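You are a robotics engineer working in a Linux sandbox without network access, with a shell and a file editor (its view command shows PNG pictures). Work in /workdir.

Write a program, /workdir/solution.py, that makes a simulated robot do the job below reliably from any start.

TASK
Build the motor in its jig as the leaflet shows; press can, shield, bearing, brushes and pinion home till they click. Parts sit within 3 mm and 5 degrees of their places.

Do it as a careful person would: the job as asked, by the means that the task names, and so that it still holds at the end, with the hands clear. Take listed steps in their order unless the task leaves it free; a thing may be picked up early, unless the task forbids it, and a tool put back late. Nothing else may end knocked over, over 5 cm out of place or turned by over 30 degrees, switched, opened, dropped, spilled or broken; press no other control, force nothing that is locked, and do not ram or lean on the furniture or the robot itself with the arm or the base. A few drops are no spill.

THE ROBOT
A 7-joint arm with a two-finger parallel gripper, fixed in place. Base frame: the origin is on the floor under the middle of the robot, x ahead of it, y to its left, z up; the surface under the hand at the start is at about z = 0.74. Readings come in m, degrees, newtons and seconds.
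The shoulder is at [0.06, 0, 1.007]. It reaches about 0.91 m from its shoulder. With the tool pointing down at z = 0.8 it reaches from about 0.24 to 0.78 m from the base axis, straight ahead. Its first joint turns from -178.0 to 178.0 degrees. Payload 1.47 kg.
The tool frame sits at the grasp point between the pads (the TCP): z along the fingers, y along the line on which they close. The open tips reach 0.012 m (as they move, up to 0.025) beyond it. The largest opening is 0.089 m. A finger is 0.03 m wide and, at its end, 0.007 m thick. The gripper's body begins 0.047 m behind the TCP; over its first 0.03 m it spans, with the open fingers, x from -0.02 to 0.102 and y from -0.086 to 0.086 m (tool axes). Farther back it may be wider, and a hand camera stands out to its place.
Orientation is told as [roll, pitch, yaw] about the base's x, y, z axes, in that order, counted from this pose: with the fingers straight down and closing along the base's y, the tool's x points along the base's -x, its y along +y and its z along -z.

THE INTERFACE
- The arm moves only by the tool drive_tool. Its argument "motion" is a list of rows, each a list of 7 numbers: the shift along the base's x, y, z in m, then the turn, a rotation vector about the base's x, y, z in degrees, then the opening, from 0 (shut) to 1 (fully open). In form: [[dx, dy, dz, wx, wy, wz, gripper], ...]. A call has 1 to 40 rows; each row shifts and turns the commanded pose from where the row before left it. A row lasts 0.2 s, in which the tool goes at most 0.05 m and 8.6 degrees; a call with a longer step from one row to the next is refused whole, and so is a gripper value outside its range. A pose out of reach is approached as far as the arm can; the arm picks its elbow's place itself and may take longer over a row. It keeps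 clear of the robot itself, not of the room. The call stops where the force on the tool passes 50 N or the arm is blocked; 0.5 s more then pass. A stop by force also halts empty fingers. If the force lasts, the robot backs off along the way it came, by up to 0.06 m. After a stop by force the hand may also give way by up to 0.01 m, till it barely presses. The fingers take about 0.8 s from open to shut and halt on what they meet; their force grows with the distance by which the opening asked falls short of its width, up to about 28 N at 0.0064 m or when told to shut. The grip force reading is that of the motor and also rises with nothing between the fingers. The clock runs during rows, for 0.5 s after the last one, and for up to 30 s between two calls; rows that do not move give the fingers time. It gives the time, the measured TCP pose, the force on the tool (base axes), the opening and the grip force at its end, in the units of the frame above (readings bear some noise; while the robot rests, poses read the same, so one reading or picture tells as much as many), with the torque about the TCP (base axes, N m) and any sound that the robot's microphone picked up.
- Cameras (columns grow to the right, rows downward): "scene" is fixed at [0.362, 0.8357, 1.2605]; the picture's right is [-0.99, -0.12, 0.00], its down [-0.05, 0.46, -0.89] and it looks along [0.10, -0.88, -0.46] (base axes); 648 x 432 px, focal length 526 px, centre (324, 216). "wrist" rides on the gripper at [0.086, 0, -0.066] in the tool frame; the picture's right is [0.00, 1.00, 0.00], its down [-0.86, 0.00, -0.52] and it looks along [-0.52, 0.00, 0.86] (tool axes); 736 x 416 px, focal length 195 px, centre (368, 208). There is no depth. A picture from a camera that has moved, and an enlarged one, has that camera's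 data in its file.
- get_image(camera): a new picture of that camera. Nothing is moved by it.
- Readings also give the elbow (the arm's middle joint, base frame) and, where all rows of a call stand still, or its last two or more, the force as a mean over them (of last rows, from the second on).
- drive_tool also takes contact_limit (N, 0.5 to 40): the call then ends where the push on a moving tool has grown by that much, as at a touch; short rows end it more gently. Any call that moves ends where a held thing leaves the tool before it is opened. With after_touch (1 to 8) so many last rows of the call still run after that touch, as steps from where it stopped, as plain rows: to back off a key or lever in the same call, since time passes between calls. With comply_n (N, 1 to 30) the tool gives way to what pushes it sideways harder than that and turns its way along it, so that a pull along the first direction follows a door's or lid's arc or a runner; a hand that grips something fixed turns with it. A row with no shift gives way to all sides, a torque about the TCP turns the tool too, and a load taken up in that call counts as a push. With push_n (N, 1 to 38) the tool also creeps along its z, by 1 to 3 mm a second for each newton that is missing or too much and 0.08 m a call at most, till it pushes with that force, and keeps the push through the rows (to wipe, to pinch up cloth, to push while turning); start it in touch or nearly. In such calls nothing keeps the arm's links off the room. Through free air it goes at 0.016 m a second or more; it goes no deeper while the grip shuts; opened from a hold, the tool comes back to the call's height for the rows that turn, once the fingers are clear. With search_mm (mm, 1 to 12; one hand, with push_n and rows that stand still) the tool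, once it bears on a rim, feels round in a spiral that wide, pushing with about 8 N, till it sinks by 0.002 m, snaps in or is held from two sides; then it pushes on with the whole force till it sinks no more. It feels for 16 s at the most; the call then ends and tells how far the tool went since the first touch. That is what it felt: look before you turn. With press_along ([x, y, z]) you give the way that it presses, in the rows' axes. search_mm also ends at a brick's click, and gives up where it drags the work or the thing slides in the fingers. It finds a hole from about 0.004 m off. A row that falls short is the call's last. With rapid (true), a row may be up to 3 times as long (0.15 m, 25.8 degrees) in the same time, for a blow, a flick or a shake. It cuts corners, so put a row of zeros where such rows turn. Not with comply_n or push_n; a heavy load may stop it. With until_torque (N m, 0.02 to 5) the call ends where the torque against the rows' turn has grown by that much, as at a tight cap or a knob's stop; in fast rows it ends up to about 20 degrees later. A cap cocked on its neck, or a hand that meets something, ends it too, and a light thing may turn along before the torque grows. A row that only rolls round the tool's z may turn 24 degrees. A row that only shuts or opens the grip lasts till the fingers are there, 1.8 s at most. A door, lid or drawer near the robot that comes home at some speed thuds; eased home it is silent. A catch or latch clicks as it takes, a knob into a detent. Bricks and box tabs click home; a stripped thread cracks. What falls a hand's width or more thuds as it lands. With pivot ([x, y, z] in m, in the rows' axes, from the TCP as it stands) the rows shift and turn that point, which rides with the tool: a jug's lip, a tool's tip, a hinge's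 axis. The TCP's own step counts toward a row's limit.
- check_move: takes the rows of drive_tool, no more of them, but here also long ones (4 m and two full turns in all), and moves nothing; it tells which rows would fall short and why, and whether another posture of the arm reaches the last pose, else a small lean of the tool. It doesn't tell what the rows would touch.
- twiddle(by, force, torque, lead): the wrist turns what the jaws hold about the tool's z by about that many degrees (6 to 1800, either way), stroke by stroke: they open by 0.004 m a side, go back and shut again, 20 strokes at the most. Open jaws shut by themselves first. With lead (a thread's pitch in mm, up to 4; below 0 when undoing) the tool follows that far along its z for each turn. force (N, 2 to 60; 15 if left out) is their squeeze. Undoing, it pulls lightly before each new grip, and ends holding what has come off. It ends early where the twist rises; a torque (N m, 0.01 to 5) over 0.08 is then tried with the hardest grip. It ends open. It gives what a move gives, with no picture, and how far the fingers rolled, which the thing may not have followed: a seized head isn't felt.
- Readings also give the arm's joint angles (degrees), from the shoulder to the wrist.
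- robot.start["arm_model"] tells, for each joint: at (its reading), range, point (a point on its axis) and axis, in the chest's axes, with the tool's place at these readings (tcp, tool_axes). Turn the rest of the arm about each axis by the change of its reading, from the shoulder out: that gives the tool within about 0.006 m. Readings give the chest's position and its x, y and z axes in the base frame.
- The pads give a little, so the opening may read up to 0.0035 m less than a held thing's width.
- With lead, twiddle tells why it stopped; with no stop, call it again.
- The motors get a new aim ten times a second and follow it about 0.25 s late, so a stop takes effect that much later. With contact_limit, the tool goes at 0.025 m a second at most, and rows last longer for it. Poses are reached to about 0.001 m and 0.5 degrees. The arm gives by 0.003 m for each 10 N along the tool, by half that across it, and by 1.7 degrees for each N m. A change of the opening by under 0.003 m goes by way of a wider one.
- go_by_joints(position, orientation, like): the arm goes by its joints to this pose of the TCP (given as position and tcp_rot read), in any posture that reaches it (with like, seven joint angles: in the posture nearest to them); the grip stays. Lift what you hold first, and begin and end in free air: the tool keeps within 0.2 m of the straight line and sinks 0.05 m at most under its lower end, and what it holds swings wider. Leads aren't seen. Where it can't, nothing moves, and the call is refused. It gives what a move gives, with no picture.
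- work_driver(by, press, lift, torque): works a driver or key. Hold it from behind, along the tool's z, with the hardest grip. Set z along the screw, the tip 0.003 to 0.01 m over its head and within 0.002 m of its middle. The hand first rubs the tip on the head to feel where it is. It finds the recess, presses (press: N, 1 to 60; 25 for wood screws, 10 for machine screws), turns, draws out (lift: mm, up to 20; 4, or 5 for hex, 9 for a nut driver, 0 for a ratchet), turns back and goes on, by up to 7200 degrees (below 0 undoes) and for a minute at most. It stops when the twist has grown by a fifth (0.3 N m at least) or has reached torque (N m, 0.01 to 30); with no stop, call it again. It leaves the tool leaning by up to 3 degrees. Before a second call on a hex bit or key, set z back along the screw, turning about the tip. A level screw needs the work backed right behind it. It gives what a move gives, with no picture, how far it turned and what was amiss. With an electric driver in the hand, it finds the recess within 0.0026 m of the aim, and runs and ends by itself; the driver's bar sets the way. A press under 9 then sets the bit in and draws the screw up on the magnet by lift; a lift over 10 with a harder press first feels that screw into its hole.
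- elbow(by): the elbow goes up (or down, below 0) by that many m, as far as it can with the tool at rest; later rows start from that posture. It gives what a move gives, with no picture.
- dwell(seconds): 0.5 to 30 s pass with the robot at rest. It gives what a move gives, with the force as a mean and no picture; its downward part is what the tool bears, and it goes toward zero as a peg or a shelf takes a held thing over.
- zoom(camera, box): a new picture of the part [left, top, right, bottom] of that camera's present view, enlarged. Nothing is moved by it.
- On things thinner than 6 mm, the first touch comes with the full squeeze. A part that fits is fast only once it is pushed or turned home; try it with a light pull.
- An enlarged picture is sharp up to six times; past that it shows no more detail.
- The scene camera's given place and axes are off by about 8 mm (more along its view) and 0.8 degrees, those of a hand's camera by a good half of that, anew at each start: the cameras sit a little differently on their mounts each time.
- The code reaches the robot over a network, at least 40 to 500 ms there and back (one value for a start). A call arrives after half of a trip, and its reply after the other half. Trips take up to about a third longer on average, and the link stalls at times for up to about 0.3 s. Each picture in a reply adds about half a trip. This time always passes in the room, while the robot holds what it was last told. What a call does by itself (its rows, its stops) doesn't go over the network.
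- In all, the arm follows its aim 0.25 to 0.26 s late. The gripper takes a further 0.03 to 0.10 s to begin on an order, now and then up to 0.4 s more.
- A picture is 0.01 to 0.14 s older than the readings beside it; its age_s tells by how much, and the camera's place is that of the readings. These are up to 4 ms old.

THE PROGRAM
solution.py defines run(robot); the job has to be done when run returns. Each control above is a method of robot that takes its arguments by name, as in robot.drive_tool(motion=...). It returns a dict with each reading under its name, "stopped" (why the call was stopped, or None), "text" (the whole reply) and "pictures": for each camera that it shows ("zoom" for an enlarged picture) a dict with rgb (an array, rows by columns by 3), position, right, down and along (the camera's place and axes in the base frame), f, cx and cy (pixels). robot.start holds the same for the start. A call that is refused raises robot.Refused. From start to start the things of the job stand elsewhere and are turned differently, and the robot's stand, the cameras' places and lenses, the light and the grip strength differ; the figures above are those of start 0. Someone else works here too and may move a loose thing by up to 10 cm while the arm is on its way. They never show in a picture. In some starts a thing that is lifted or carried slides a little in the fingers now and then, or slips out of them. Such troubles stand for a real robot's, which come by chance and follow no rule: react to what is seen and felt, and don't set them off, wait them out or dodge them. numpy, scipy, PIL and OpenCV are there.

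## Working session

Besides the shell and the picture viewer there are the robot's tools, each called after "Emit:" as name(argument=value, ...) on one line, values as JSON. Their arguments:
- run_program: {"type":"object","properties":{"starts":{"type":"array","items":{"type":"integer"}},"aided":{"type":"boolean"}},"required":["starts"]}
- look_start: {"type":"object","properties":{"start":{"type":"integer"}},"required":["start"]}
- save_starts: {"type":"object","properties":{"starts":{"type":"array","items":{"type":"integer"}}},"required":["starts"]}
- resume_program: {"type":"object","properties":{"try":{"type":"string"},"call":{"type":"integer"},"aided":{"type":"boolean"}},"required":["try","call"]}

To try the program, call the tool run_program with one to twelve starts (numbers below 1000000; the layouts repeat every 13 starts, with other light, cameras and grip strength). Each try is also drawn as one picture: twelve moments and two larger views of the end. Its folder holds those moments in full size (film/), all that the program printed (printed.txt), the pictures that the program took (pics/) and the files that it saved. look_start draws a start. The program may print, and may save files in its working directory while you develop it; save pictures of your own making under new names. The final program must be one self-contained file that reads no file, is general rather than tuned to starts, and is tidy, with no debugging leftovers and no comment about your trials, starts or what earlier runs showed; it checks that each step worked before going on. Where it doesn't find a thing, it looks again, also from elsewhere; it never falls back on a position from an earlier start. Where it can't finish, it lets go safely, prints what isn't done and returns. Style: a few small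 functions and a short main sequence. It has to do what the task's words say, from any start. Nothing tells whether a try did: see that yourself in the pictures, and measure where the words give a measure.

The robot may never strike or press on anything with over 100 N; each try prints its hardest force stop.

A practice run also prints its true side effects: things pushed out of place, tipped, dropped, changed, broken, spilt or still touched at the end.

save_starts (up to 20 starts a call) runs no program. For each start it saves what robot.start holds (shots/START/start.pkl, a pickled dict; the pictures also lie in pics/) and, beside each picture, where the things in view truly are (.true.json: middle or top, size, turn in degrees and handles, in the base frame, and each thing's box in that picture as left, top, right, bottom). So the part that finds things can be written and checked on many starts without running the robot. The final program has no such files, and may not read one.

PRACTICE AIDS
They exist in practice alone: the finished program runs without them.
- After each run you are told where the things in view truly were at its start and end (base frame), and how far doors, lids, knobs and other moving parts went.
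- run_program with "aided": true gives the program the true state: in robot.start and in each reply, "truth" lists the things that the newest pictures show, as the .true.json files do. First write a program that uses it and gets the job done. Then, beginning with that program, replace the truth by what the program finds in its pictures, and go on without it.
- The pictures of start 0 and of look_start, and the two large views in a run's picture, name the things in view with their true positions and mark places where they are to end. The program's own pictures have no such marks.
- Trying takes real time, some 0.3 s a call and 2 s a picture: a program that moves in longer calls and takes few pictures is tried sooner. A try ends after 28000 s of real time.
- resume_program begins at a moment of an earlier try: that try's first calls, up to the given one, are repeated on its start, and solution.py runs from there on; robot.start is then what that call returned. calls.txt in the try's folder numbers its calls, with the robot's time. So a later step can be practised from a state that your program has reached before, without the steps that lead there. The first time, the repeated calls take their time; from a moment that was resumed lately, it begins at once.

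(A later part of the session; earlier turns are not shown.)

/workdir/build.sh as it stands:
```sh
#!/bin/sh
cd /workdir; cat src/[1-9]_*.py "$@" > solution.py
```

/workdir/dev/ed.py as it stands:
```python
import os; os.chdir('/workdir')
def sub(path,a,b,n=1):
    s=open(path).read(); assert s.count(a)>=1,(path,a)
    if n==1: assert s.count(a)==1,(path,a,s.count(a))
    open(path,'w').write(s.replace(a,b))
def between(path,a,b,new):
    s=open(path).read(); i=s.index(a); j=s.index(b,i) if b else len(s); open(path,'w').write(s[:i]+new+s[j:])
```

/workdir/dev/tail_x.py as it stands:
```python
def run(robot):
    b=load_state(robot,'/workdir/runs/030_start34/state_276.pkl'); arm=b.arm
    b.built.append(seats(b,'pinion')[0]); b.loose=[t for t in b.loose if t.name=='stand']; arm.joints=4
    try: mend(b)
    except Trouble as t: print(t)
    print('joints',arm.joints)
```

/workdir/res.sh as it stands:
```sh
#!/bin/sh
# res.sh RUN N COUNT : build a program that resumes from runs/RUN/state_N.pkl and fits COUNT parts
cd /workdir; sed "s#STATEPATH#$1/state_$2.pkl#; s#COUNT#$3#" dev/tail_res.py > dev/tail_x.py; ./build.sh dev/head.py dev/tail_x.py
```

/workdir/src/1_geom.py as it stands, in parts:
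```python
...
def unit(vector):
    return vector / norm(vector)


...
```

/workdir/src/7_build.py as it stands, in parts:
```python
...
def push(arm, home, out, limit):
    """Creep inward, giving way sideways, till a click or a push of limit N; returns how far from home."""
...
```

```bash
cd /workdir; cat src/5_plan.py src/6_steps.py
```

```text
# ---------------------------------------------------------------- planning

# Where on its axis a part is pinched, how wide it is there, how far below that the fingers
# reach, and how far the hand rolls round the axis to reach a far part; the best come first.
Pinch = namedtuple("Pinch", "height width depth roll", defaults=[0])
PINCHES = {
    "cap": [Pinch(22, 55.6, 12.5), Pinch(26, 55.6, 8)],
    "armature": [Pinch(66, 37.2, 15.5), Pinch(66, 37.2, 9), Pinch(15, 20, 7.5, 28)],
    "brush": [Pinch(0, 15, 5.8), Pinch(9, 15, 5)],
    "can": [Pinch(44, 56.8, 14), Pinch(30, 56.8, 12)],
    "spacer": [Pinch(5.5, 14, 3.3)],
    "shield": [Pinch(9.3, 56.9, 3.8)],
    "bearing": [Pinch(8.8, 22, 2), Pinch(6, 22, 3.5)],
    "pinion": [Pinch(9, 18.8, 5.5)],
}
FLATS = {"cap": range(0, 360, 90), "brush": range(0, 360, 90), "pinion": range(15, 360, 30)}
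LEANS = (0, 15, 30, 45)
Move = namedtuple("Move", "tool width goal")


def box_distance(points, boxes):
    """Each point's signed distance from the nearest of the boxes."""
    outside = np.abs(points[:, None] - boxes.mean(1)) - np.ptp(boxes, axis=1) / 2
    return (norm(outside.clip(0), axis=2) + outside.max(2).clip(None, 0)).min(1)


def way_up(tool):
    """The steepest direction that lies in the plane of the pads."""
    return unit(UP - tool[2, 1] * tool[:3, 1])


class Room:
    """The obstacles round the hand, as points that each want a margin kept."""

    def __init__(self, bench, *left_out, extra=()):
        things = [*bench.others(*left_out), *extra]
        parts = [(thing.skin, 0.4 if thing in bench.built else 3) for thing in things]
        parts += [(bench.walls, 8)]
        self.points = np.vstack([points for points, _ in parts])
        self.margins = np.concatenate([np.full(len(points), margin) for points, margin in parts])
        self.chain, self.eye, self.level = bench.arm.chain, bench.arm.camera[:3, 3], bench.level

    def round_hand(self, tool, width, floor=1):
        """The free space under the hand and beside it."""
        boxes = hand_boxes(width)
        lowest = carry(tool, boxes.mean(1))[:, 2] - np.ptp(boxes, axis=1) @ np.abs(tool[2, :3]) / 2
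        local = carry(inv(tool), self.points)
        near = (np.abs(local - (25, 0, -130)) < (110, 110, 185)).all(1)
        beside = box_distance(local[near], boxes) - self.margins[near]
        return lowest.min() - self.level - floor, beside.min(initial=25)

    def round_thing(self, thing, floor=0):
        near = norm(self.points - thing.middle, axis=1) < thing.shape.size + 25
        distance = thing.shape.distance(carry(inv(thing.pose), self.points[near]))
        return thing.skin[:, 2].min() - self.level - floor, (distance - self.margins[near]).min(initial=25)

    def round_arm(self, tool):
        """The free space round the forearm and wrist; negative where the pose is out of reach."""
        joints = self.chain.solve(tool)
        if joints is None:
            return -1
        spine = np.linspace(*self.chain.forward(joints)[1][3:5], 9)
        apart = norm(self.points[::3, None] - spine, axis=2).min()
        return min(apart, spine[:, 2].min() - self.level) - 62

    def ease(self, tool, width, way):
        """How much room a hand has that comes to a pose along a way, closes and opens; at most 12."""
        worst = 12
        for part, play in (0, 0), (0, PLAY), (0.3, PLAY), (1, PLAY):
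            under, beside = self.round_hand(shift(*np.multiply(way, part)) @ tool, width + play)
            worst = min(worst, beside, under if under < 0 else 12)
            if worst < 0:
                return worst
        return min(worst, self.round_arm(tool), self.round_arm(shift(z=110) @ tool))

    def blind(self, tool, point):
        """Whether something stands between the camera and a point."""
        sight = np.linspace(carry(tool, self.eye), point, 30)[:-3]
        return norm(self.points[::2, None] - sight, axis=2).min() < 5

    def raised(self, tool, width, held):
        """The lowest pose over this one at which the hand and what it holds pass over all."""
        while min(*self.round_hand(tool, width, 58),
                  *(self.round_thing(held.at(tool @ held.pose), 58) if held else ())) < 12:
            tool = shift(z=10) @ tool
        return tool


def grasps(thing, pinch, tilt):
    """Tool poses that pinch a resting part across its axis, with the hand leaning by tilt."""
    depth, sine, cosine = pinch.depth, np.sin(np.radians(max(tilt, 0.1))), np.cos(np.radians(tilt))
    ahead = (min(depth * cosine / sine, (30 - depth * sine) / cosine) - depth * sine / cosine) / 2
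    if abs(lean(thing.pose) - 90) < 45:
        yaws = heading(thing.pose[:, 2]) + np.array([0, 180])
    else:
        yaws = heading(thing.pose[:, 1]) + np.array(FLATS.get(thing.name, range(0, 360, 15)))
    point, tip = carry(thing.pose, (0, 0, pinch.height)), fingertip(pinch.width)
    return [shift(*point) @ turn(z=yaw) @ turn(x=roll) @ shift(-side * ahead, 0, -depth)
            @ turn(y=-side * tilt) @ shift(side * 15, 0, tip) @ DOWN
            for yaw in yaws for roll in {pinch.roll, -pinch.roll} for side in (1, -1)[:1 + (tilt > 0)]]


def twist(tool):
    """How far the hand is turned from facing straight out from the robot."""
    return abs((heading(tool[:, 0]) - heading(tool[:, 3]) + 180) % 360 - 180)


def plan(room, thing, goals, way, tilts):
    """The best move that takes a part to one of its goals, which it enters against a way; or None.

    goals gives the part's possible poses for a hold, that is its pose in the tool's frame.
    """
    options = []
    for pinch, tilt in itertools.product(PINCHES[thing.name], tilts):
        takes = [(room.ease(tool, pinch.width, 60 * way_up(tool)), tool) for tool in grasps(thing, pinch, tilt)
                 if box_distance(carry(inv(tool), thing.skin), hand_boxes(pinch.width)).min() > -2]
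        for ease, tool in sorted(takes, key=lambda take: -take[0]):
            hold = inv(tool) @ thing.pose
            for goal in goals(hold) if ease >= 0 and len(options) < 13 else ():
                put, over = goal @ inv(hold), thing.at(shift(*way) @ goal).middle
                if lean(put @ DOWN) < max(52, *tilts) + 1 and (there := room.ease(put, pinch.width, way)) >= 0:
                    merit = min(ease, 8) + min(there, 8) - twist(put) / 30
                    merit -= 5 * room.blind(shift(z=35) @ tool, thing.middle)
                    if not room.blind(shift(*way) @ put, over):
                        options.append((merit, Move(tool, pinch.width, goal)))
        if options:
            return max(options, key=lambda option: option[0])[1]
    return None


# ---------------------------------------------------------------- handling

def travel(bench, goal, *unmapped):
    """Take the hand, with what it holds, over everything to a pose."""
    arm, room, held = bench.arm, Room(bench, extra=unmapped), bench.held
    ends = [room.raised(pose, arm.width, held) for pose in (arm.tool, goal)]
    first, last = arm.chain.solve(ends[0], loosely=True), arm.chain.solve(ends[1], loosely=True)
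    if first is None or last is None:
        raise Trouble("a pose is out of reach")
    count = int(max(np.abs(last - first).max() / 5.5, norm(gap(*ends)[:3]) / 24)) + 2
    path = [arm.chain.forward(joints)[0] for joints in np.linspace(first, last, count)[1:-1]]
    lifts = [0, *(room.raised(pose, arm.width, held)[2, 3] - pose[2, 3] for pose in path), 0]
    path = [shift(z=max(lifts[k:k + 3])) @ pose for k, pose in enumerate(path)]
    stopped = arm.drive(ends[0], *path, ends[1], goal, pace=35)
    if stopped:
        raise Trouble(f"a move was {stopped}")


def vantages(bench, thing):
    """Free poses from which the camera sees a thing's side, with their azimuths."""
    arm, room = bench.arm, Room(bench)
    for (distance, slant, off_axis), aside in itertools.product(
            ((200, 45, 12), (260, 50, 0), (300, 58, -8)), (50, -50, 135, -135, 90, -90, 0, 155, -155)):
        azimuth = heading(thing.middle) + aside
        tool = arm.aimed(thing.middle, distance, azimuth, slant, off_axis)
        if min(*room.round_hand(tool, arm.width, 65), room.round_arm(tool)) > 10:
            yield azimuth, tool


def confirm(bench, thing, views):
    """Bring a loose thing's pose up to date from close views, or find that it has gone."""
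    found, fit = locate([thing], views, reach=5, blockers=bench.others(thing))
    keep(views[0], [found], "confirm")
    debug("confirm", thing.name, round(fit, 2), gap(thing.pose, found.pose))
    moved, thing.pose = norm(found.middle - thing.middle), found.pose
    if fit < least_fit(thing.name) + 0.15 * (moved > 4):
        bench.lose(thing)
    if moved > 4 or thing not in bench.loose:
        raise Trouble(f"the {thing.name} is no longer where it was")


def study(bench, thing, period):
    """Look at a part from its sides till slots, label or ribs tell which way it faces."""
    views, tried, blockers = [], [], bench.others(thing)
    for azimuth, tool in vantages(bench, thing):
        if any(abs((azimuth - other + 180) % 360 - 180) < 60 for other in tried):
            continue
        travel(bench, tool)
        views, tried = [bench.arm.look(thing.skin, 15), *views], tried + [azimuth]
        confirm(bench, thing, views)
        turns = thing.spun(range(period))
        proofs = np.array([proof(one, views, blockers) for one in turns])
        thing.pose = turns[proofs.argmax()].pose
        lead = proofs.max() - np.roll(proofs, -proofs.argmax())[13:-12].max()
        debug("study", thing.name, round(azimuth), proofs.argmax(), round(lead, 1))
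        if lead > 8:
            return confirm(bench, thing, views)
    raise Trouble(f"it cannot be seen which way the {thing.name} faces")


def check_hold(bench):
    if not bench.arm.holding:
        raise Trouble(f"the {bench.held.name} slipped out of the fingers")


def take(bench, thing, move):
    """Grip a part as planned, after a last look."""
    arm, hold = bench.arm, inv(move.tool) @ thing.pose
    above = shift(*(np.ptp(thing.skin[:, 2]) + 18) * way_up(move.tool))
    arm.span = move.width
    arm.grip(arm.span + PLAY)
    travel(bench, above @ move.tool)
    confirm(bench, thing, [arm.look(thing.skin, 12)])
    tool = thing.pose @ inv(hold)
    arm.settle(above @ tool)
    if arm.drive(tool, pace=5, contact_limit=8):
        bench.lose(thing)
        raise Trouble(f"the fingers met something on their way to the {thing.name}")
    arm.settle(tool)
    held = thing.at(inv(arm.tool) @ thing.pose)
    held.pose[1, 3] -= held.middle[1]
    arm.grip(0)
    debug("grip", thing.name, round(arm.width, 2), "tilt", round(lean(tool @ DOWN)), gap(tool, arm.tool))
    if not arm.holding:
        arm.grip(arm.span + PLAY)
        bench.lose(thing)
        raise Trouble(f"the {thing.name} is not in the fingers")
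    bench.loose.remove(thing)
    bench.held, bench.origin = held, thing.pose


def sight(bench):
    """See how the held part sits in the fingers, where it may have slid; returns it as it stands."""
    arm, held = bench.arm, bench.held
    check_hold(bench)
    part = held.at(arm.tool @ held.pose)
    view, axes = arm.look(part.skin, 12), shift(*part.middle) @ turn(z=heading(arm.tool[:, 1]))
    sunk, fit = locate([part], [view], (0.4, 0.3, 4, 1.5, 0.5, 0.7), 12, bench.built, axes)
    swung, better = locate([part], [view], (0.4, 5, 5, 8, 0.5, 0.7), 12, bench.built, axes)
    debug("sight", held.name, round(fit, 2), gap(part.pose, sunk.pose), round(better, 2), gap(part.pose, swung.pose))
    part = swung if better > fit + 0.08 else sunk
    keep(view, [part], "sight")
    if max(fit, better) < 0.7 * least_fit(held.name):
        raise Trouble(f"the {held.name} cannot be made out in the fingers")
    held.pose = inv(arm.tool) @ part.pose
    return part


def release(bench, way):
    """Open the fingers and draw them back along a way; returns the part that was held."""
    arm, part = bench.arm, bench.held.at(bench.arm.tool @ bench.held.pose)
    arm.grip(arm.span + PLAY)
    bench.held = None
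    back = shift(*20 * unit(way)) @ arm.tool
    arm.drive(back, shift(z=20) @ back, pace=15)
    return part


def put_down(bench, goal):
    """Lower the held part onto the bench till it touches, and let go."""
    arm, held = bench.arm, bench.held
    travel(bench, shift(z=25) @ goal @ inv(held.pose))
    arm.drive(shift(z=-3) @ goal @ inv(held.pose), pace=2, contact_limit=3)
    check_hold(bench)
    part = release(bench, way_up(arm.tool))
    bench.note(set_down(part.at(goal), (*part.middle[:2], bench.level)))


def let_go(bench):
    """Empty the hand after some trouble: put back what it holds, or note that it fell."""
    arm, held = bench.arm, bench.held
    if held and arm.holding:
        try:
            put_down(bench, bench.origin)
        except Trouble as trouble:
            print(trouble)
    if bench.held:
        bench.upset.add(held.name)
        bench.lose(release(bench, UP))


def free_spots(bench, *left_out):
    """The roomiest places on the bench near the jig."""
    spots = carry(bench.jig.pose, np.mgrid[-200:101:25, -275:276:25, 0:1].reshape(3, -1).T)
    spots = spots[np.abs(norm(spots[:, :2], axis=1) - 540) < 130]
    taken = Room(bench, *left_out).points[::4, :2]
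    space = norm(spots[:, None, :2] - taken, axis=2).min(1).clip(None, 130)
    order = np.argsort(norm(spots - bench.jig.middle, axis=1) / 10 - space)
    chosen = []
    for spot in spots[order]:
        if len(chosen) < 3 and all(norm(spot - other) > 90 for other in chosen):
            chosen.append(spot)
    return chosen


def feel_level(bench):
    """The bench's height, from a light touch at a free spot."""
    arm, spot = bench.arm, free_spots(bench)[0]
    tool = shift(*spot) @ turn(z=heading(spot) + 180) @ shift(z=fingertip(0)) @ DOWN
    arm.grip(0)
    travel(bench, shift(z=10) @ tool)
    touched = arm.drive(shift(z=-12) @ tool, pace=1, contact_limit=4)
    level = carry(arm.tool, (0, 0, fingertip(0)))[2]
    debug("level", level, bench.level, arm.reading["wrist_force"])
    arm.rise(level + 40)
    return level if touched and abs(level - bench.level) < 5 else bench.level


def plan_aside(bench, room, thing, suits=lambda thing: True):
    """A move that takes a part to a free spot, turned in a way that suits; or None."""
    if plan(room, thing, lambda hold: [thing.pose], 60 * UP, LEANS):
        for spot in free_spots(bench, thing):
            poses = [one.pose for one in set_down(thing, spot).spun(range(0, 360, 30)) if suits(one)]
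            if move := plan(room, thing, lambda hold: poses, 60 * UP, LEANS):
                return move
    return None


def plan_righting(bench, room, thing):
    """A move that gives a fallen part a quarter turn toward its usual way up; or None."""
    def goals(hold):
        turned = [thing.at(thing.pose @ turn(*angle * hold[1, :3])) for angle in (90, -90)]
        return [one.pose for part in turned if fallen(part) < fallen(thing)
                for one in set_down(part, spot + drop * UP).spun(range(0, 360, 45))]

    for spot, drop in itertools.product(free_spots(bench, thing), (0, 7, 14)):
        if move := plan(room, thing, goals, 60 * UP, (58, 32)):
            return move
    return None


def move_aside(bench, thing, move):
    debug("move aside", thing.name, move.goal[:3, 3], round(lean(thing.pose)), round(lean(move.goal)))
    take(bench, thing, move)
    put_down(bench, move.goal)
```

```bash
cd /workdir; cat src/7_build.py src/9_run.py; cat dev/head.py dev/tail_full.py
```

```text
# ---------------------------------------------------------------- building

ORDER = ("cap", "armature", "brush", "brush", "can", "spacer", "shield", "bearing", "pinion")
CLICKING = ("brush", "can", "shield", "bearing", "pinion")
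# Each part's height in the jig, the turn that leaves it as good, and the length of its way in.
SEATS = {"cap": (20, 180, 15), "armature": (22.4, 15, 44), "can": (54.2, 360, 105),
         "spacer": (112.4, 15, 46), "shield": (109.4, 90, 50), "bearing": (122.4, 15, 37),
         "pinion": (138.2, 30, 21)}
TILTS = {"armature": (45, 40, 50), "brush": (12,)}
# How hard a part is pushed; a harder push on top of the motor can pry the can off the cap.
PUSHES = {"cap": 10, "armature": 6, "brush": 15, "can": 8, "spacer": 4, "shield": 6, "bearing": 6,
          "pinion": 6}
# Where the fingertips are when they have pressed a part home.
TAMPS = {"cap": Pinch(41, 40, 1), "armature": Pinch(131, 0, 1), "brush": Pinch(-15.5, 0, 7.3),
         "can": Pinch(61, 48, 1), "spacer": Pinch(10.5, 11, 1), "shield": Pinch(20, 18, 1),
         "bearing": Pinch(12, 13, 1), "pinion": Pinch(17, 6, 1)}


def seats(bench, name):
    """The poses in which the next part of this name is home."""
    front = bench.jig.pose @ turn(z=-90)
    if name == "brush":
        pose = front @ turn(z=180 * bench.spare("brush")) @ shift(46.2, 0, 43.3) @ turn(y=-90)
        return [Thing(name, pose @ turn(z=angle)) for angle in range(0, 360, 90)]
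    height, period, _ = SEATS[name]
    return [Thing(name, front @ shift(z=height) @ turn(z=angle)) for angle in range(0, 360, period)]


def way_out(part):
    """The shift that takes a seated part clear of the motor."""
    return -20 * part.pose[:3, 2] if part.name == "brush" else SEATS[part.name][2] * UP


def plan_fitting(bench, room, thing):
    parts = seats(bench, thing.name)
    poses = [part.pose for part in parts]
    return plan(room, thing, lambda hold: poses, way_out(parts[0]), TILTS.get(thing.name, LEANS))


def plan_relay(bench, room, thing):
    """A move that leaves a part easier to fit; or None."""
    plan_next = plan_righting if fallen(thing) else plan_fitting
    return ((fallen(thing) and plan_righting(bench, room, thing))
            or plan_aside(bench, room, thing, lambda moved: plan_next(bench, room, moved)))


def make_way(bench, thing):
    """Move a part that cannot be fitted from where it lies, or else what is in its way."""
    def helps(*parts):
        room = Room(bench, thing, *parts)
        return plan_fitting(bench, room, thing) or plan_relay(bench, room, thing)

    def nearness(other):
        return min(norm(other.middle - near.middle) for near in (thing, bench.jig))

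    if move := plan_relay(bench, Room(bench, thing), thing):
        return move_aside(bench, thing, move)
    others = [other for other in bench.others(thing, *bench.built) if other.name in ORDER]
    others = sorted((other for other in others if nearness(other) < 250), key=nearness)
    if helps(*others):
        for other in itertools.chain(filter(helps, others), others):
            if move := plan_aside(bench, Room(bench, other), other):
                return move_aside(bench, other, move)
    raise Trouble(f"there is no way to take the {thing.name} to its place")


def in_seat(bench, name):
    """Look at the part's place from the side; returns the part, in a list, if it sits loosely there."""
    guesses, room = seats(bench, name), Room(bench)
    slack = (*0.7 + 5 * np.abs(unit(way_out(guesses[0]))), 2, 2, 10)
    end = carry(guesses[0].pose, (0, 0, 0 if name == "brush" else SHAPES[name].height))
    for _, tool in vantages(bench, guesses[0]):
        if not room.blind(tool, end):
            travel(bench, tool)
            view = bench.arm.look(guesses[0].skin, 15)
            part, fit = locate(guesses, [view], slack, 8, bench.built)
            keep(view, [part], "seat")
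            debug("in seat", name, round(fit, 2), gap(guesses[0].pose, part.pose))
            return [part] if fit > least_fit(name) + 0.1 else []
    return []


def find(bench, name):
    """The parts of this name that are not built in, sought where last seen and then all over."""
    for _ in range(2):
        places = [thing.middle for thing in bench.lost + bench.loose if thing.name == name]
        bench.lost = []
        for place in places + bench.spots:
            found = [thing for thing in bench.survey(place) if thing.name == name]
            if not found and norm((place - bench.jig.middle)[:2]) < 90:
                found = in_seat(bench, name) or [one for one in bench.survey_jig() if one.name == name]
            if found:
                return found
        bench.upset.add(name)
    raise Trouble(f"the {name} was not found")


def push(arm, home, out, limit):
    """Creep inward, giving way sideways, till a click or a push of limit N; returns how far from home."""
    touch = np.inf
    for _ in range(70):
        short, force = gap(home, arm.tool)[:3] @ out, arm.force
        debug("   step", gap(home, arm.tool)[:3], force)
        if arm.clicked or force @ out > limit or short < -3:
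            break
        if 4 < short < touch - 2:
            arm.rows([np.r_[-out, 0, 0, 0]] * int(short - 3), contact_limit=2.5)
            touch = gap(home, arm.tool)[:3] @ out
        else:
            aside = force - (force @ out) * out
            arm.rows([np.r_[0.12 * aside - 0.6 * out, 0, 0, 0], STILL, STILL])
    debug("push", limit, False, gap(home, arm.tool), force)
    arm.rows([np.r_[0.3 * max(force @ out, 0) * out, 0, 0, 0], STILL, STILL])
    return short


def hand_on(bench, part, pinch):
    """The roomiest tool pose for a pinch on a seated part."""
    room, way = Room(bench, part), way_out(part)
    return max(grasps(part, pinch, 12 if part.name == "brush" else 0),
               key=lambda tool: min(room.ease(tool, pinch.width, way), 8) - twist(tool) / 30)


def is_home(arm, part, short):
    return arm.clicked if part.name in CLICKING else abs(short) < 2


def tamp(bench, part):
    """Press a part that sits in its place home with the fingertips, and gauge that it is."""
    arm, tips, out = bench.arm, TAMPS[part.name], unit(way_out(part))
    home = hand_on(bench, part, tips)
    if part.name == "armature":
        home = home @ shift(y=3.7)  # one fingertip bears on the shaft's end, which would part the two
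    clear = shift(*way_out(part) + 8 * out) @ home
    travel(bench, clear, part)
    arm.grip(tips.width)
    for effort in 1, 1.5, 2.2:
        arm.settle(clear)
        debug("tamp")
        short = push(arm, home, out, effort * PUSHES[part.name])
        if short < -2:
            arm.grip(tips.width + PLAY)
        arm.drive(clear, pace=10)
        if is_home(arm, part, short):
            return bench.built.append(part)
        if short < -2:
            break
    raise Trouble(f"the {part.name} could not be pressed home")


def insert(bench, part):
    """Take the held part to its seat and press it home."""
    arm, held, way = bench.arm, bench.held, way_out(part)
    limit, engaged = PUSHES[part.name], 4 if part.name == "brush" else 7
    travel(bench, shift(*way + 15 * UP) @ part.pose @ inv(held.pose))
    for _ in range(3):
        sight(bench)
        home = part.pose @ inv(held.pose)
        arm.drive(shift(*way) @ home)
        arm.settle(shift(*way) @ home)
        debug("hover", gap(shift(*way) @ home, arm.tool))
        for on_rim in False, True, True:
            if on_rim:
                arm.rows([STILL] * 5, push_n=limit, search_mm=4, press_along=(-unit(way)).tolist())
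                debug("push", limit, True, gap(home, arm.tool), arm.force)
            short = push(arm, home, unit(way), limit)
            check_hold(bench)
            if short < engaged or arm.clicked:
                release(bench, way)
                if is_home(arm, part, short):
                    return bench.built.append(part)
                bench.lose(part)
                return tamp(bench, part)
        arm.drive(shift(*way) @ home, pace=3, contact_limit=8)
    raise Trouble(f"the {part.name} does not go in")


def mend(bench):
    """Where a joint has come apart, grip and press the clicked parts in turn till it is made again."""
    arm, parts = bench.arm, [part for part in bench.built if part.name in CLICKING]
    within_reach = [part for part in parts if part.name != "brush"] or parts
    for part in within_reach * 2:
        if arm.joints >= len(parts):
            return
        pinch = PINCHES[part.name][0]
        home = hand_on(bench, part, pinch)
        clear = shift(*75 * way_up(home)) @ home
        arm.grip(pinch.width + PLAY)
        travel(bench, clear)
        arm.settle(clear)
        debug("mend", part.name, arm.joints)
        if not arm.drive(home, pace=3, contact_limit=5):
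            arm.clicked = False
            arm.grip(0)
            push(arm, home, unit(way_out(part)), PUSHES[part.name])
            arm.grip(pinch.width + PLAY)
        arm.drive(clear, pace=10)
    if arm.joints < len(parts):
        raise Trouble("a joint has come apart and does not click again")


def attempt(bench, name):
    """Fit a part, or clear the way for it."""
    for other in {thing.name for thing in bench.lost} - {name}:
        find(bench, other)
    things = find(bench, name)
    if things[0] not in bench.loose:
        return tamp(bench, min(seats(bench, name), key=lambda seat: norm(seat.pose - things[0].pose)))
    for thing in things:
        if fallen(thing):
            continue
        if name in ("cap", "can", "shield"):
            study(bench, thing, SEATS[name][1])
        if move := plan_fitting(bench, Room(bench, thing), thing):
            take(bench, thing, move)
            return insert(bench, thing.at(move.goal))
    return make_way(bench, things[0])


def fit_part(bench, name):
    count, bench.arm.clicked = len(bench.built), False
    for _ in range(10):
        try:
            attempt(bench, name)
        except Trouble as trouble:
            print(trouble)
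            debug("TROUBLE", trouble, bench.arm.tool[:3, 3])
            let_go(bench)
        if len(bench.built) > count:
            bench.lost = []
            return mend(bench)
    raise Trouble(f"the {name} could not be fitted")


def map_bench(arm):
    """Learn how the camera sits, and where the jig and the parts are."""
    views, jigs = circle_jig(arm)
    arm.mount, pose, _ = fit_mount(views, jigs)
    bench = Bench(arm, Thing("jig", pose))
    for spot in bench.spots[:4]:
        bench.survey(spot)
    if bench.missing(bench.loose):
        bench.survey(bench.jig.middle)
    if bench.missing(bench.loose):
        bench.survey_jig()
    arm.mount, bench.jig.pose, _ = fit_mount(views, jigs, feel_level(bench))
    for thing in bench.loose:
        thing.pose = bench.jig.pose @ inv(pose) @ thing.pose
    return bench


def run(robot):
    arm, left = Arm(robot), list(ORDER)
    try:
        bench = map_bench(arm)
        while left:
            fit_part(bench, left[0])
            left.pop(0)
    except Trouble as trouble:
        print(f"{trouble}; not fitted: {', '.join(left)}")
    arm.rise(WORK_AREA[2] + 260)


import pickle, time
np.set_printoptions(suppress=True, precision=2, linewidth=200)
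KEPT = []
def debug(*a):
    with open('log.txt','a') as f: print(*a,file=f)
def keep(v, things, name):
    KEPT.append(dict(name=name, rgb=v.rgb, f=v.f, cx=v.centre[0]+.5, cy=v.centre[1]+.5, position=v.given[:3,3]/1000, right=v.given[:3,0], down=v.given[:3,1], along=v.given[:3,2], tool=v.tool, width=v.width, mount=inv(v.given)@v.pose, things=[(t.name,t.pose) for t in things]))
def dump():
    pickle.dump(KEPT, open('pics.pkl','wb'))
class Counted:
    def __init__(s, robot, n=0): s.r=robot; s.n=n; s.start=robot.start; s.Refused=robot.Refused
    def __getattr__(s, k):
        if k in('r','n'): raise AttributeError(k)
        def f(**a):
            out=getattr(s.r,k)(**a); s.n+=1
            if out.get('stopped'): debug(f'   [{s.n}] STOP',out['stopped'][:150])
            if out.get('heard'): debug(f'   [{s.n}] HEARD',out['heard'])
            with open('texts.txt','a') as f: print(s.n,k,repr(out.get('text','')),file=f)
            return out
        return f
def save_state(b, tag):
    r=b.arm.robot
    st=dict(n=r.n,jig=b.jig.pose,built=[(t.name,t.pose) for t in b.built[1:]],loose=[(t.name,t.pose) for t in b.loose],walls=b.walls,mount=b.arm.mount,camera=b.arm.camera,start=r.start,opening=b.arm.opening,spots=b.spots,upset=b.upset,joints=b.arm.joints)
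    pickle.dump(st,open(f'state_{r.n}.pkl','wb')); debug('STATE',tag,r.n,'t',b.arm.reading['clock'],'cpu',round(time.process_time()))
def load_state(robot, path):
    st=pickle.load(open(path,'rb')); r=Counted(robot,st['n']); now=robot.start; r.start=st['start']
    arm=Arm(r); arm.reading=now; arm.mount=st['mount']; arm.camera=st['camera']; arm.opening=st['opening']
    if 'position' not in now: arm.rows([np.zeros(6)])
    b=Bench(arm,Thing('jig',st['jig'])); b.built+=[Thing(*t) for t in st['built']]; b.loose=[Thing(*t) for t in st['loose']]; b.walls=st['walls']; b.spots=st.get('spots',b.spots); b.upset=st.get('upset',set())
    arm.joints=st.get('joints',sum(t.name in CLICKING for t in b.built))
    return b
def F(arm): return np.array(arm.reading['wrist_force'])

_run,_attempt,_map=run,attempt,map_bench
def attempt(b,name):
    save_state(b,name); return _attempt(b,name)
def map_bench(arm):
    b=_map(arm); debug('jig',gap(np.eye(4),b.jig.pose)); debug('loose',[(t.name,*t.middle.round().astype(int).tolist()) for t in b.loose]); return b
def run(robot):
    try: _run(Counted(robot))
    finally: dump(); debug('END cpu',round(time.process_time()))
dev/ed.py: sub(path,a,b), between(path,a,b,new) edit helpers
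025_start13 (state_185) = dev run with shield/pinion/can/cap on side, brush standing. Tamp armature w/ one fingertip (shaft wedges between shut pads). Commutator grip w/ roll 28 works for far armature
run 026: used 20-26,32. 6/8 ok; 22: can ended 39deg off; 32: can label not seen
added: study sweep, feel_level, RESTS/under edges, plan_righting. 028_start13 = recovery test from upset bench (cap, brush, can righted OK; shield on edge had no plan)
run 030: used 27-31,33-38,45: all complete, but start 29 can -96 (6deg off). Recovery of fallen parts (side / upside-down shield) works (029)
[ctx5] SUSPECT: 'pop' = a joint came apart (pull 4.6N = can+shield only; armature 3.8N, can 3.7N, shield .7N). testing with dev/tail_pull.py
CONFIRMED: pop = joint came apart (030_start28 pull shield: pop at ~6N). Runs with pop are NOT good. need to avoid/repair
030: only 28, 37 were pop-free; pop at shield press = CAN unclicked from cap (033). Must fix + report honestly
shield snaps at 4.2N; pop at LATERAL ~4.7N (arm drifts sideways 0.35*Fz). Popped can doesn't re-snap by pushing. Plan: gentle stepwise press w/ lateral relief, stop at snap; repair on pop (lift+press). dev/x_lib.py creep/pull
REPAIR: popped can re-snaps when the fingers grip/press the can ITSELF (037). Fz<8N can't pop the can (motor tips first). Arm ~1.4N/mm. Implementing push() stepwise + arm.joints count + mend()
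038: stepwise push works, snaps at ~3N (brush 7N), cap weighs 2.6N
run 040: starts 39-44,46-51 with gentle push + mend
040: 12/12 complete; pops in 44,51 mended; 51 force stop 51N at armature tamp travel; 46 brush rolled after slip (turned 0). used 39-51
```

```bash
cd /workdir; ls runs/040_start51 | head -40; cat runs/040_start51/printed.txt; grep -n "STATE\|TROUBLE\|STOP\|HEARD" runs/040_start51/log.txt | head -40; cat dev/tail_res.py; ./res.sh 040_start51 152 1; python3 -c "import ast;ast.parse(open('solution.py').read())"
```

```text
calls.txt
film
film.png
log.txt
pics
pics.pkl
printed.txt
solution.py
state_126.pkl
state_144.pkl
state_152.pkl
state_180.pkl
state_208.pkl
state_255.pkl
state_297.pkl
state_330.pkl
state_363.pkl
state_372.pkl
state_410.pkl
state_434.pkl
state_49.pkl
texts.txt
the armature is no longer where it was
a move was stopped in row 8: the force on the tool passed its limit at 51 N (the readings are from after the stop); the commanded pose is now the measured one
the shield is no longer where it was
85:   [48] STOP stopped in row 14: the force on the tool changed by as much as was asked; the commanded pose now lies on the row's line, as far along as the tool got
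89:STATE cap 49 t 85.3 cpu 16
109:   [79] STOP stopped in row 1: the force on the tool changed by as much as was asked; the commanded pose now lies on the row's line, as far along as the tool got
153:STATE armature 126 t 216.9 cpu 18
157:   [142] STOP stopped in row 14: the force on the tool changed by as much as was asked; the commanded pose now lies on the row's line, as far along as the tool got
158:STATE armature 144 t 256.8 cpu 26
160:TROUBLE the armature is no longer where it was [370.6 303.9 833. ]
161:STATE armature 152 t 269.1 cpu 27
174:   [180] STOP stopped in row 8: the force on the tool passed its limit at 51 N (the readings are from after the stop); the commanded pose is now the measured one
175:TROUBLE a move was stopped in row 8: the force on the tool passed its limit at 51 N (the readings are from after the stop); the commanded pose is now the measured one [548.  235.8 882.3]
176:STATE armature 180 t 328.1 cpu 28
196:STATE brush 208 t 382.1 cpu 30
202:   [228] STOP stopped in row 11: the force on the tool changed by as much as was asked; the commanded pose now lies on the row's line, as far along as the tool got
211:   [236] STOP stopped in row 2: the force on the tool changed by as much as was asked; the commanded pose now lies on the row's line, as far along as the tool got
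228:   [252] HEARD snap
231:STATE brush 255 t 456.3 cpu 30
237:   [274] STOP stopped in row 11: the force on the tool changed by as much as was asked; the commanded pose now lies on the row's line, as far along as the tool got
244:   [280] STOP stopped in row 6: the force on the tool changed by as much as was asked; the commanded pose now lies on the row's line, as far along as the tool got
259:   [294] HEARD snap
262:STATE can 297 t 534.9 cpu 31
281:   [327] HEARD snap
284:STATE spacer 330 t 626.1 cpu 35
303:STATE shield 363 t 690.1 cpu 38
308:TROUBLE the shield is no longer where it was [710.2 164.3 804. ]
309:STATE shield 372 t 710.8 cpu 40
331:   [398] HEARD snap, pop
335:   [407] HEARD snap
338:STATE bearing 410 t 794.5 cpu 43
350:   [431] HEARD snap
353:STATE pinion 434 t 845.0 cpu 44
365:   [455] HEARD snap

_attempt=attempt
def attempt(b,name):
    save_state(b,name); return _attempt(b,name)
def run(robot):
    b=load_state(robot,'/workdir/runs/STATEPATH')
    try:
        for name in ORDER[len(b.built)-1:][:COUNT]: fit_part(b,name)
    finally: dump(); debug('END cpu',round(time.process_time()))
```

Emit:
resume_program(try="040_start51", call=152)

```text
start 51: the program ran to its end; ended at 339 s after 35 calls; force stops 0; side effects: none; picture: runs/041_start51/film.png
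truly, at the start (base frame, m): brush end cap middle [0.462, 0.334, 0.76], turned -98.0 degrees; wound armature middle [0.652, 0.25, 0.759], turned 93.0 degrees; brass spacer middle [0.669, 0.089, 0.745], turned -69.0 degrees; motor can middle [0.712, 0.387, 0.77], turned 140.0 degrees; front shield middle [0.71, 0.165, 0.749], turned -116.0 degrees; front bearing middle [0.277, 0.131, 0.745], turned -58.0 degrees; brush cartridge middle [0.505, 0.063, 0.747], turned -20.0 degrees; brush cartridge middle [0.48, -0.013, 0.747], turned 0.0 degrees; motor pinion middle [0.549, 0.089, 0.748], turned 24.0 degrees
truly, at the end (base frame, m): brush end cap middle [0.54, 0.2, 0.78], turned 90.0 degrees; wound armature middle [0.54, 0.2, 0.827], turned 94.0 degrees; brass spacer middle [0.669, 0.089, 0.745], turned -69.0 degrees; motor can middle [0.712, 0.387, 0.77], turned 140.0 degrees; front shield middle [0.71, 0.165, 0.749], turned -116.0 degrees; front bearing middle [0.277, 0.131, 0.745], turned -58.0 degrees; brush cartridge middle [0.505, 0.063, 0.747], turned -20.0 degrees; brush cartridge middle [0.48, -0.013, 0.747], turned 0.0 degrees; motor pinion middle [0.549, 0.089, 0.748], turned 24.0 degrees; armature stand middle [0.54, 0.435, 0.756], turned -90.0 degrees; leaflet middle [0.887, 0.237, 0.873], turned -88.0 degrees
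```

```bash
cd /workdir; for s in 51 44; do echo == $s; awk '/STATE shield/{f=1} /STATE bearing/{f=0} f' runs/040_start$s/log.txt | grep -v "  id\|  tilts"; done
```

```text
== 51
STATE shield 363 t 690.1 cpu 38
confirm shield 0.76 [-1.1  -0.31  0.19 -0.03 -0.07  0.34]
study shield 148 0 21.0
confirm shield 0.76 [-0.08  0.05  0.13 -0.02 -0.05  0.02]
confirm shield 0.03 [ 2.93 -0.5  -0.   -0.    0.   -0.  ]
TROUBLE the shield is no longer where it was [710.2 164.3 804. ]
STATE shield 372 t 710.8 cpu 40
confirm shield 0.77 [-0.71 -0.23  0.21 -0.03 -0.08  0.59]
study shield 151 0 20.4
confirm shield 0.77 [-0.1   0.07  0.15 -0.02 -0.06  0.03]
confirm shield 0.77 [-0.2   0.06  0.04  0.   -0.01  0.01]
grip shield 56.8 tilt 0 [-0.43 -0.01  0.81 -0.12 -0.06  0.05]
sight shield 0.69 [ 0.04 -0.07 -0.63 -0.04 -0.19 -0.04] 0.69 [ 0.05 -0.07 -0.63 -0.04 -0.2  -0.03]
hover [ 0.01 -0.18  0.08  0.29  0.18 -0.35]
   step [ 0.01 -0.18 50.08] [ 0.39  0.19 -1.  ]
   step [-0.19  0.52  2.98] [-0.4  0.8 -1. ]
   step [-0.29  0.42  2.48] [ 0.23  0.08 -0.63]
   step [-0.39  0.02  0.78] [-0.44 -0.64  0.82]
   step [-0.19  0.12  1.18] [ 0.01 -0.54 -0.99]
   step [-0.19  0.12  1.28] [ 0.08 -0.55 -1.12]
   step [0.01 0.12 0.68] [0.23 0.02 0.92]
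   step [0.01 0.12 0.58] [-0.16 -0.07  2.62]
   step [0.11 0.12 0.38] [-1.05 -0.3   3.79]
   step [0.11 0.12 0.38] [-0.65 -0.48  3.85]
   [398] HEARD snap, pop
   step [-0.39 -0.08 -0.52] [-0.18 -0.02  4.34]
push 6 False [-0.39 -0.08 -0.52  0.12  0.03 -0.35] [-0.18 -0.02  4.34]
mend can 3
   [407] HEARD snap
   step [-0.65  0.03  0.19] [0.04 0.05 0.  ]
push 8 False [-0.65  0.03  0.19 -0.1  -0.03 -0.06] [0.04 0.05 0.  ]
== 44
STATE shield 330 t 596.9 cpu 59
confirm shield 0.76 [-0.04 -0.62  0.06 -0.01 -0.    0.  ]
study shield 122 89 17.8
confirm shield 0.77 [-0.02  0.03  0.03 -0.   -0.    1.05]
confirm shield 0.82 [-0.4  -0.   -0.06  0.01 -0.01  0.01]
grip shield 56.9 tilt 0 [-0.08 -0.04  0.49 -0.06 -0.12  0.05]
sight shield 0.71 [-0.18 -0.01  0.02  0.09 -0.12  0.1 ] 0.71 [-0.52 -0.1  -0.26  0.04  0.1   0.04]
hover [ 0.39  0.22 -0.05 -0.13 -0.42 -0.03]
   step [ 0.39  0.22 49.95] [ 0.06  0.15 -0.55]
   step [-0.11 -0.38  4.05] [ 0.1  0.1 -1. ]
   step [-0.11 -0.38  3.95] [ 0.18  0.   -0.54]
   step [-0.11 -0.28  2.55] [-0.08 -0.09 -0.41]
   step [-0.11 -0.28  2.55] [-0.09 -0.28 -1.03]
   step [-0.11 -0.18  1.35] [ 0.01  0.03 -0.87]
   step [-0.01 -0.28  1.25] [-0.26 -0.02 -0.65]
   step [-0.01 -0.28  1.05] [-0.41 -0.23  1.4 ]
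   step [-0.01 -0.28  1.05] [-0.09  0.    2.03]
   step [-0.01 -0.28  0.85] [-0.62 -0.32  4.25]
   step [-0.01 -0.28  0.85] [-0.77 -0.52  3.99]
   [360] HEARD snap, pop
   step [-0.01 -0.68 -0.05] [-1.82 -0.89  5.02]
push 6 False [-0.01 -0.68 -0.05 -0.03 -0.39 -0.02] [-1.82 -0.89  5.02]
mend can 3
   step [ 0.63 -0.7  -0.61] [0.09 0.12 0.24]
   step [ 0.63 -0.7  -0.61] [-0.93 -0.14  2.23]
   step [ 0.53 -0.7  -0.61] [ 0.38 -0.01  3.55]
   step [ 0.53 -0.7  -0.61] [ 1.   -0.71  3.48]
   [374] HEARD snap
   step [ 0.53 -0.6  -0.51] [ 0.11 -0.58  5.33]
push 8 False [ 0.53 -0.6  -0.51  0.    0.   -0.08] [ 0.11 -0.58  5.33]
```

```bash
cd /workdir; for s in 39 40 41 42 43 46 47 48 49 50; do echo == $s; awk '/STATE shield/{f=1} /STATE bearing/{f=0} f' runs/040_start$s/log.txt | grep -A40 "^grip shield" | grep "grip\|step\|HEARD\|push\|hover\|tamp\|sight" | tail -12; done
```

```text
== 39
grip shield 56.7 tilt 0 [ 0.24 -0.45  0.29  0.23  0.01  0.1 ]
sight shield 0.69 [-0.29  0.24  0.46  0.11 -0.09  0.06] 0.69 [-0.59  0.15  0.21  0.04  0.14  0.  ]
hover [-0.38  0.1   0.08 -0.17 -0.04 -0.09]
   step [-0.38  0.1  50.08] [-0.1  -0.12 -1.02]
   step [ 0.42 -0.1   3.28] [-0.6 -0.7 -0.2]
   step [ 0.42 -0.1   3.28] [-0.52 -0.34 -0.37]
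   step [ 0.32 -0.1   3.28] [-0.52 -0.45 -0.3 ]
   step [ 0.32 -0.2   3.18] [-1.19 -0.72  1.8 ]
   [315] HEARD snap
   step [-0.08 -0.    0.28] [ 0.39 -0.38 -1.27]
push 6 False [-0.08 -0.    0.28  0.02  0.01 -0.09] [ 0.39 -0.38 -1.27]
== 40
hover [-0.36 -0.35  0.06 -0.15 -0.16 -0.23]
   step [-0.36 -0.35 50.06] [-0.07 -0.14 -0.78]
   step [ 0.44 -0.25  3.56] [-1.3 -0.4  0.7]
   step [ 0.34 -0.25  3.46] [-0.65 -0.17 -0.23]
   step [ 0.24 -0.15  3.26] [-1.08 -0.47  2.25]
   step [ 0.24 -0.35  2.86] [-2.94  0.2   2.61]
   step [ 0.04 -0.35  2.76] [-2.02 -0.11  2.23]
   step [-0.56 -0.65  1.46] [-0.45  0.96  1.26]
   step [-0.56 -0.65  1.26] [-0.23  1.22  2.63]
   [440] HEARD snap
   step [-0.36 -0.25  0.16] [-0.01  0.62  3.04]
push 6 False [-0.36 -0.25  0.16  0.02 -0.01 -0.23] [-0.01  0.62  3.04]
== 41
   step [ 0.56  0.15 49.52] [ 0.16  0.04 -0.7 ]
   step [ 0.86 -0.55  4.02] [-0.8 -0.3  0. ]
   step [ 0.76 -0.55  4.02] [-0.4   0.04 -0.09]
   step [ 0.66 -0.45  3.82] [-1.16 -0.29  1.55]
   step [ 0.66 -0.65  3.22] [-1.24 -0.3   1.32]
   step [ 0.16 -0.45  2.32] [-1.74 -0.53  0.98]
   step [ 0.36 -0.55  2.22] [-2.71  0.35  2.15]
   step [ 0.26 -0.55  2.02] [-2.52 -0.53  2.98]
   step [-0.04 -0.65  1.82] [-1.22  0.69  2.69]
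   [319] HEARD snap
   step [-0.34 -0.55 -0.38] [-0.3   0.58  1.42]
push 6 False [-0.34 -0.55 -0.38 -0.    0.1   0.32] [-0.3   0.58  1.42]
== 42
   step [ 0.13 -1.06  2.76] [-0.23  1.37  0.94]
   step [ 0.43 -0.76  2.56] [-2.55  0.31  2.44]
   step [ 0.13 -0.36  1.96] [-2.35  0.67  3.92]
   step [ 0.03 -0.26  1.86] [-2.39  0.71  4.07]
   step [-0.07 -0.26  1.56] [-2.27  0.12  3.93]
   step [-0.47 -0.36  0.16] [-0.12  1.01  3.  ]
   step [-0.37 -0.36  0.16] [-0.29  1.15  3.05]
   step [-0.37 -0.26  0.16] [-0.7  -0.02  3.99]
   step [-0.37 -0.26  0.16] [-0.65 -0.31  3.88]
   [331] HEARD snap
   step [-0.37 -0.16 -0.74] [-0.75 -0.3   4.42]
push 6 False [-0.37 -0.16 -0.74 -0.08 -0.1  -0.05] [-0.75 -0.3   4.42]
== 43
   step [-0.49  0.1   2.49] [-0.2  0.9 -1.1]
   step [-0.09  0.5   2.09] [-2.14 -0.37 -0.32]
   step [-0.49  0.8   1.79] [-0.13 -1.63 -0.59]
   step [-0.59  0.8   1.29] [ 0.76 -1.95  0.28]
   step [-0.39  0.7   1.09] [-0.33 -1.22  2.26]
   step [-0.39  0.7   1.09] [-0.12 -1.    2.65]
   step [-0.29  0.7   0.99] [-0.84 -0.94  4.35]
   step [-0.29  0.7   0.99] [-0.83 -1.37  4.25]
   step [-0.49  0.7   0.99] [ 0.64 -0.42  3.67]
   [377] HEARD snap
   step [-0.39  0.6  -0.11] [-1.06 -1.24  4.43]
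push 6 False [-0.39  0.6  -0.11 -0.1  -0.04 -0.15] [-1.06 -1.24  4.43]
== 46
sight shield 0.65 [-0.23  0.1   0.31  0.44 -0.68  0.24] 0.69 [-1.11 -0.13 -0.42  0.35 -0.03  0.14]
hover [-0.    0.8   0.21  0.03 -0.05 -0.07]
   step [-0.    0.8  50.21] [-0.16 -0.21 -0.8 ]
   step [0.5  0.1  4.91] [-0.5 -0.8 -1.8]
   step [0.5  0.3  5.31] [ 0.06 -1.95 -0.13]
   step [0.4  0.3  4.11] [ 0.06 -1.09 -0.17]
   step [0.4  0.3  4.11] [ 0.09 -0.76 -0.39]
   step [0.6  0.3  3.81] [ 0.07 -0.44  1.25]
   step [0.5  0.3  3.71] [-0.26 -0.15  2.6 ]
   [346] HEARD snap
   step [ 0.6  -0.    2.91] [ 0.2  -0.31  3.33]
push 6 False [ 0.6  -0.    2.91 -0.14  0.21 -0.07] [ 0.2  -0.31  3.33]
== 47
   step [ 0.52 -0.48  3.45] [ 0.   -0.08 -0.12]
   step [ 0.52 -0.38  3.25] [-0.85 -0.44  2.02]
   step [ 0.12 -0.08  2.85] [-1.47  0.72  1.52]
   step [ 0.12 -0.08  2.85] [-2.07  0.92  1.02]
   step [0.12 0.02 2.75] [-1.67  0.46  2.09]
   step [-0.18  0.02  1.75] [-1.12  0.29  2.58]
   step [-0.28 -0.08  1.15] [ 0.12 -0.01  1.22]
   step [-0.38  0.42  0.95] [-0.14 -1.06  2.31]
   step [-0.28  0.42  0.85] [-0.69 -1.03  4.15]
   [364] HEARD snap
   step [-0.18  0.12  0.05] [-0.79 -1.64  4.58]
push 6 False [-0.18  0.12  0.05  0.01  0.03  0.49] [-0.79 -1.64  4.58]
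== 48
grip shield 56.7 tilt 15 [-0.61 -0.5   0.37 -0.21 -0.15 -0.16]
sight shield 0.69 [-0.55  0.49 -0.12  0.28 -0.51  0.04] 0.7 [-0.86  0.3  -0.58  0.07 -0.17 -0.03]
hover [-0.46 -0.33 -0.    0.32  0.24  0.27]
   step [-0.46 -0.33 50.  ] [-0.14  0.   -0.78]
   step [-0.56  0.57  3.2 ] [ 0.6 -0.1 -0.7]
   step [-1.26 -0.03  2.9 ] [ 0.78 -0.25 -0.83]
   step [-1.06 -0.03  2.4 ] [ 0.59 -0.38  0.91]
   step [-1.06 -0.03  2.4 ] [ 1.05 -0.32  1.22]
   step [-1.06  0.07  2.4 ] [ 1.97 -1.    2.08]
   [377] HEARD snap
   step [-0.96  0.17 -0.2 ] [ 2.25 -0.32  0.86]
push 6 False [-0.96  0.17 -0.2   0.12  0.01  0.29] [ 2.25 -0.32  0.86]
== 49
   step [0.11 0.38 2.86] [-0.28 -0.02  0.88]
   step [0.11 0.38 2.76] [-0.05 -0.39  1.16]
   step [0.01 0.28 2.56] [-0.15 -0.69  1.78]
   step [ 0.01 -0.32  2.16] [-0.38 -0.63  2.13]
   step [ 0.11 -0.32  1.96] [-0.92 -2.5   3.33]
   step [-0.29 -0.52  0.46] [-0.99 -2.55  3.69]
   step [-0.09 -0.32  0.16] [-1.65 -2.42  3.34]
   step [-0.09 -0.42  0.06] [-0.9  -1.73  4.53]
   step [-0.09 -0.32 -0.04] [-0.56 -1.7   3.86]
   [348] HEARD snap
   step [-0.19 -0.22 -0.84] [ 1.36 -1.11  3.77]
push 6 False [-0.19 -0.22 -0.84 -0.09 -0.08  0.16] [ 1.36 -1.11  3.77]
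== 50
   step [ 0.38 -0.46  2.88] [-1.  -1.5 -0.9]
   step [ 0.38 -0.46  2.88] [-0.55 -0.13 -0.52]
   step [ 0.38 -0.46  2.78] [-0.4  -0.08  0.21]
   step [ 0.28 -0.56  2.68] [-0.87 -0.53  1.69]
   step [ 0.18 -0.76  1.38] [-0.14 -0.18  0.87]
   step [ 0.18 -0.76  1.48] [-0.35 -0.17  0.08]
   step [ 0.28 -0.66  1.18] [0.2  0.15 1.52]
   step [ 0.28 -0.66  1.08] [-0.36 -0.19  2.53]
   step [ 0.48 -0.56  0.88] [ 0.08 -0.37  3.83]
   [302] HEARD snap
   step [ 0.18 -0.76 -0.02] [-1.08 -1.18  4.55]
push 6 False [ 0.18 -0.76 -0.02 -0.02  0.12  0.24] [-1.08 -1.18  4.55]
```

```bash
cd /workdir; cp -r src dev/src_ctx6a; python3 - <<'E'
exec(open('dev/ed.py').read())
p='src/7_build.py'
sub(p,'''def push(arm, home, out, limit):
    """Creep inward, giving way sideways, till a click or a push of limit N; returns how far from home."""''','''def push(arm, home, out, limit, least=-3):
    """Creep inward, giving way sideways, till a click or a push of limit N; returns how far from home."""''')
sub(p,"force @ out > limit or short < -3:","force @ out > limit or short < least:")
sub(p,"short = push(arm, home, unit(way), limit)\n","short = push(arm, home, unit(way), limit, LET_GO.get(part.name, -3))\n")
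sub(p,"# Where the fingertips are","# How far from home a part is let go: one that clicks in the grip can jerk the can off the cap.\nLET_GO = {\"shield\": 4.5, \"bearing\": 4.5}\n# Where the fingertips are")
E
./res.sh 040_start51 372 3
```

```text
(no output)
```

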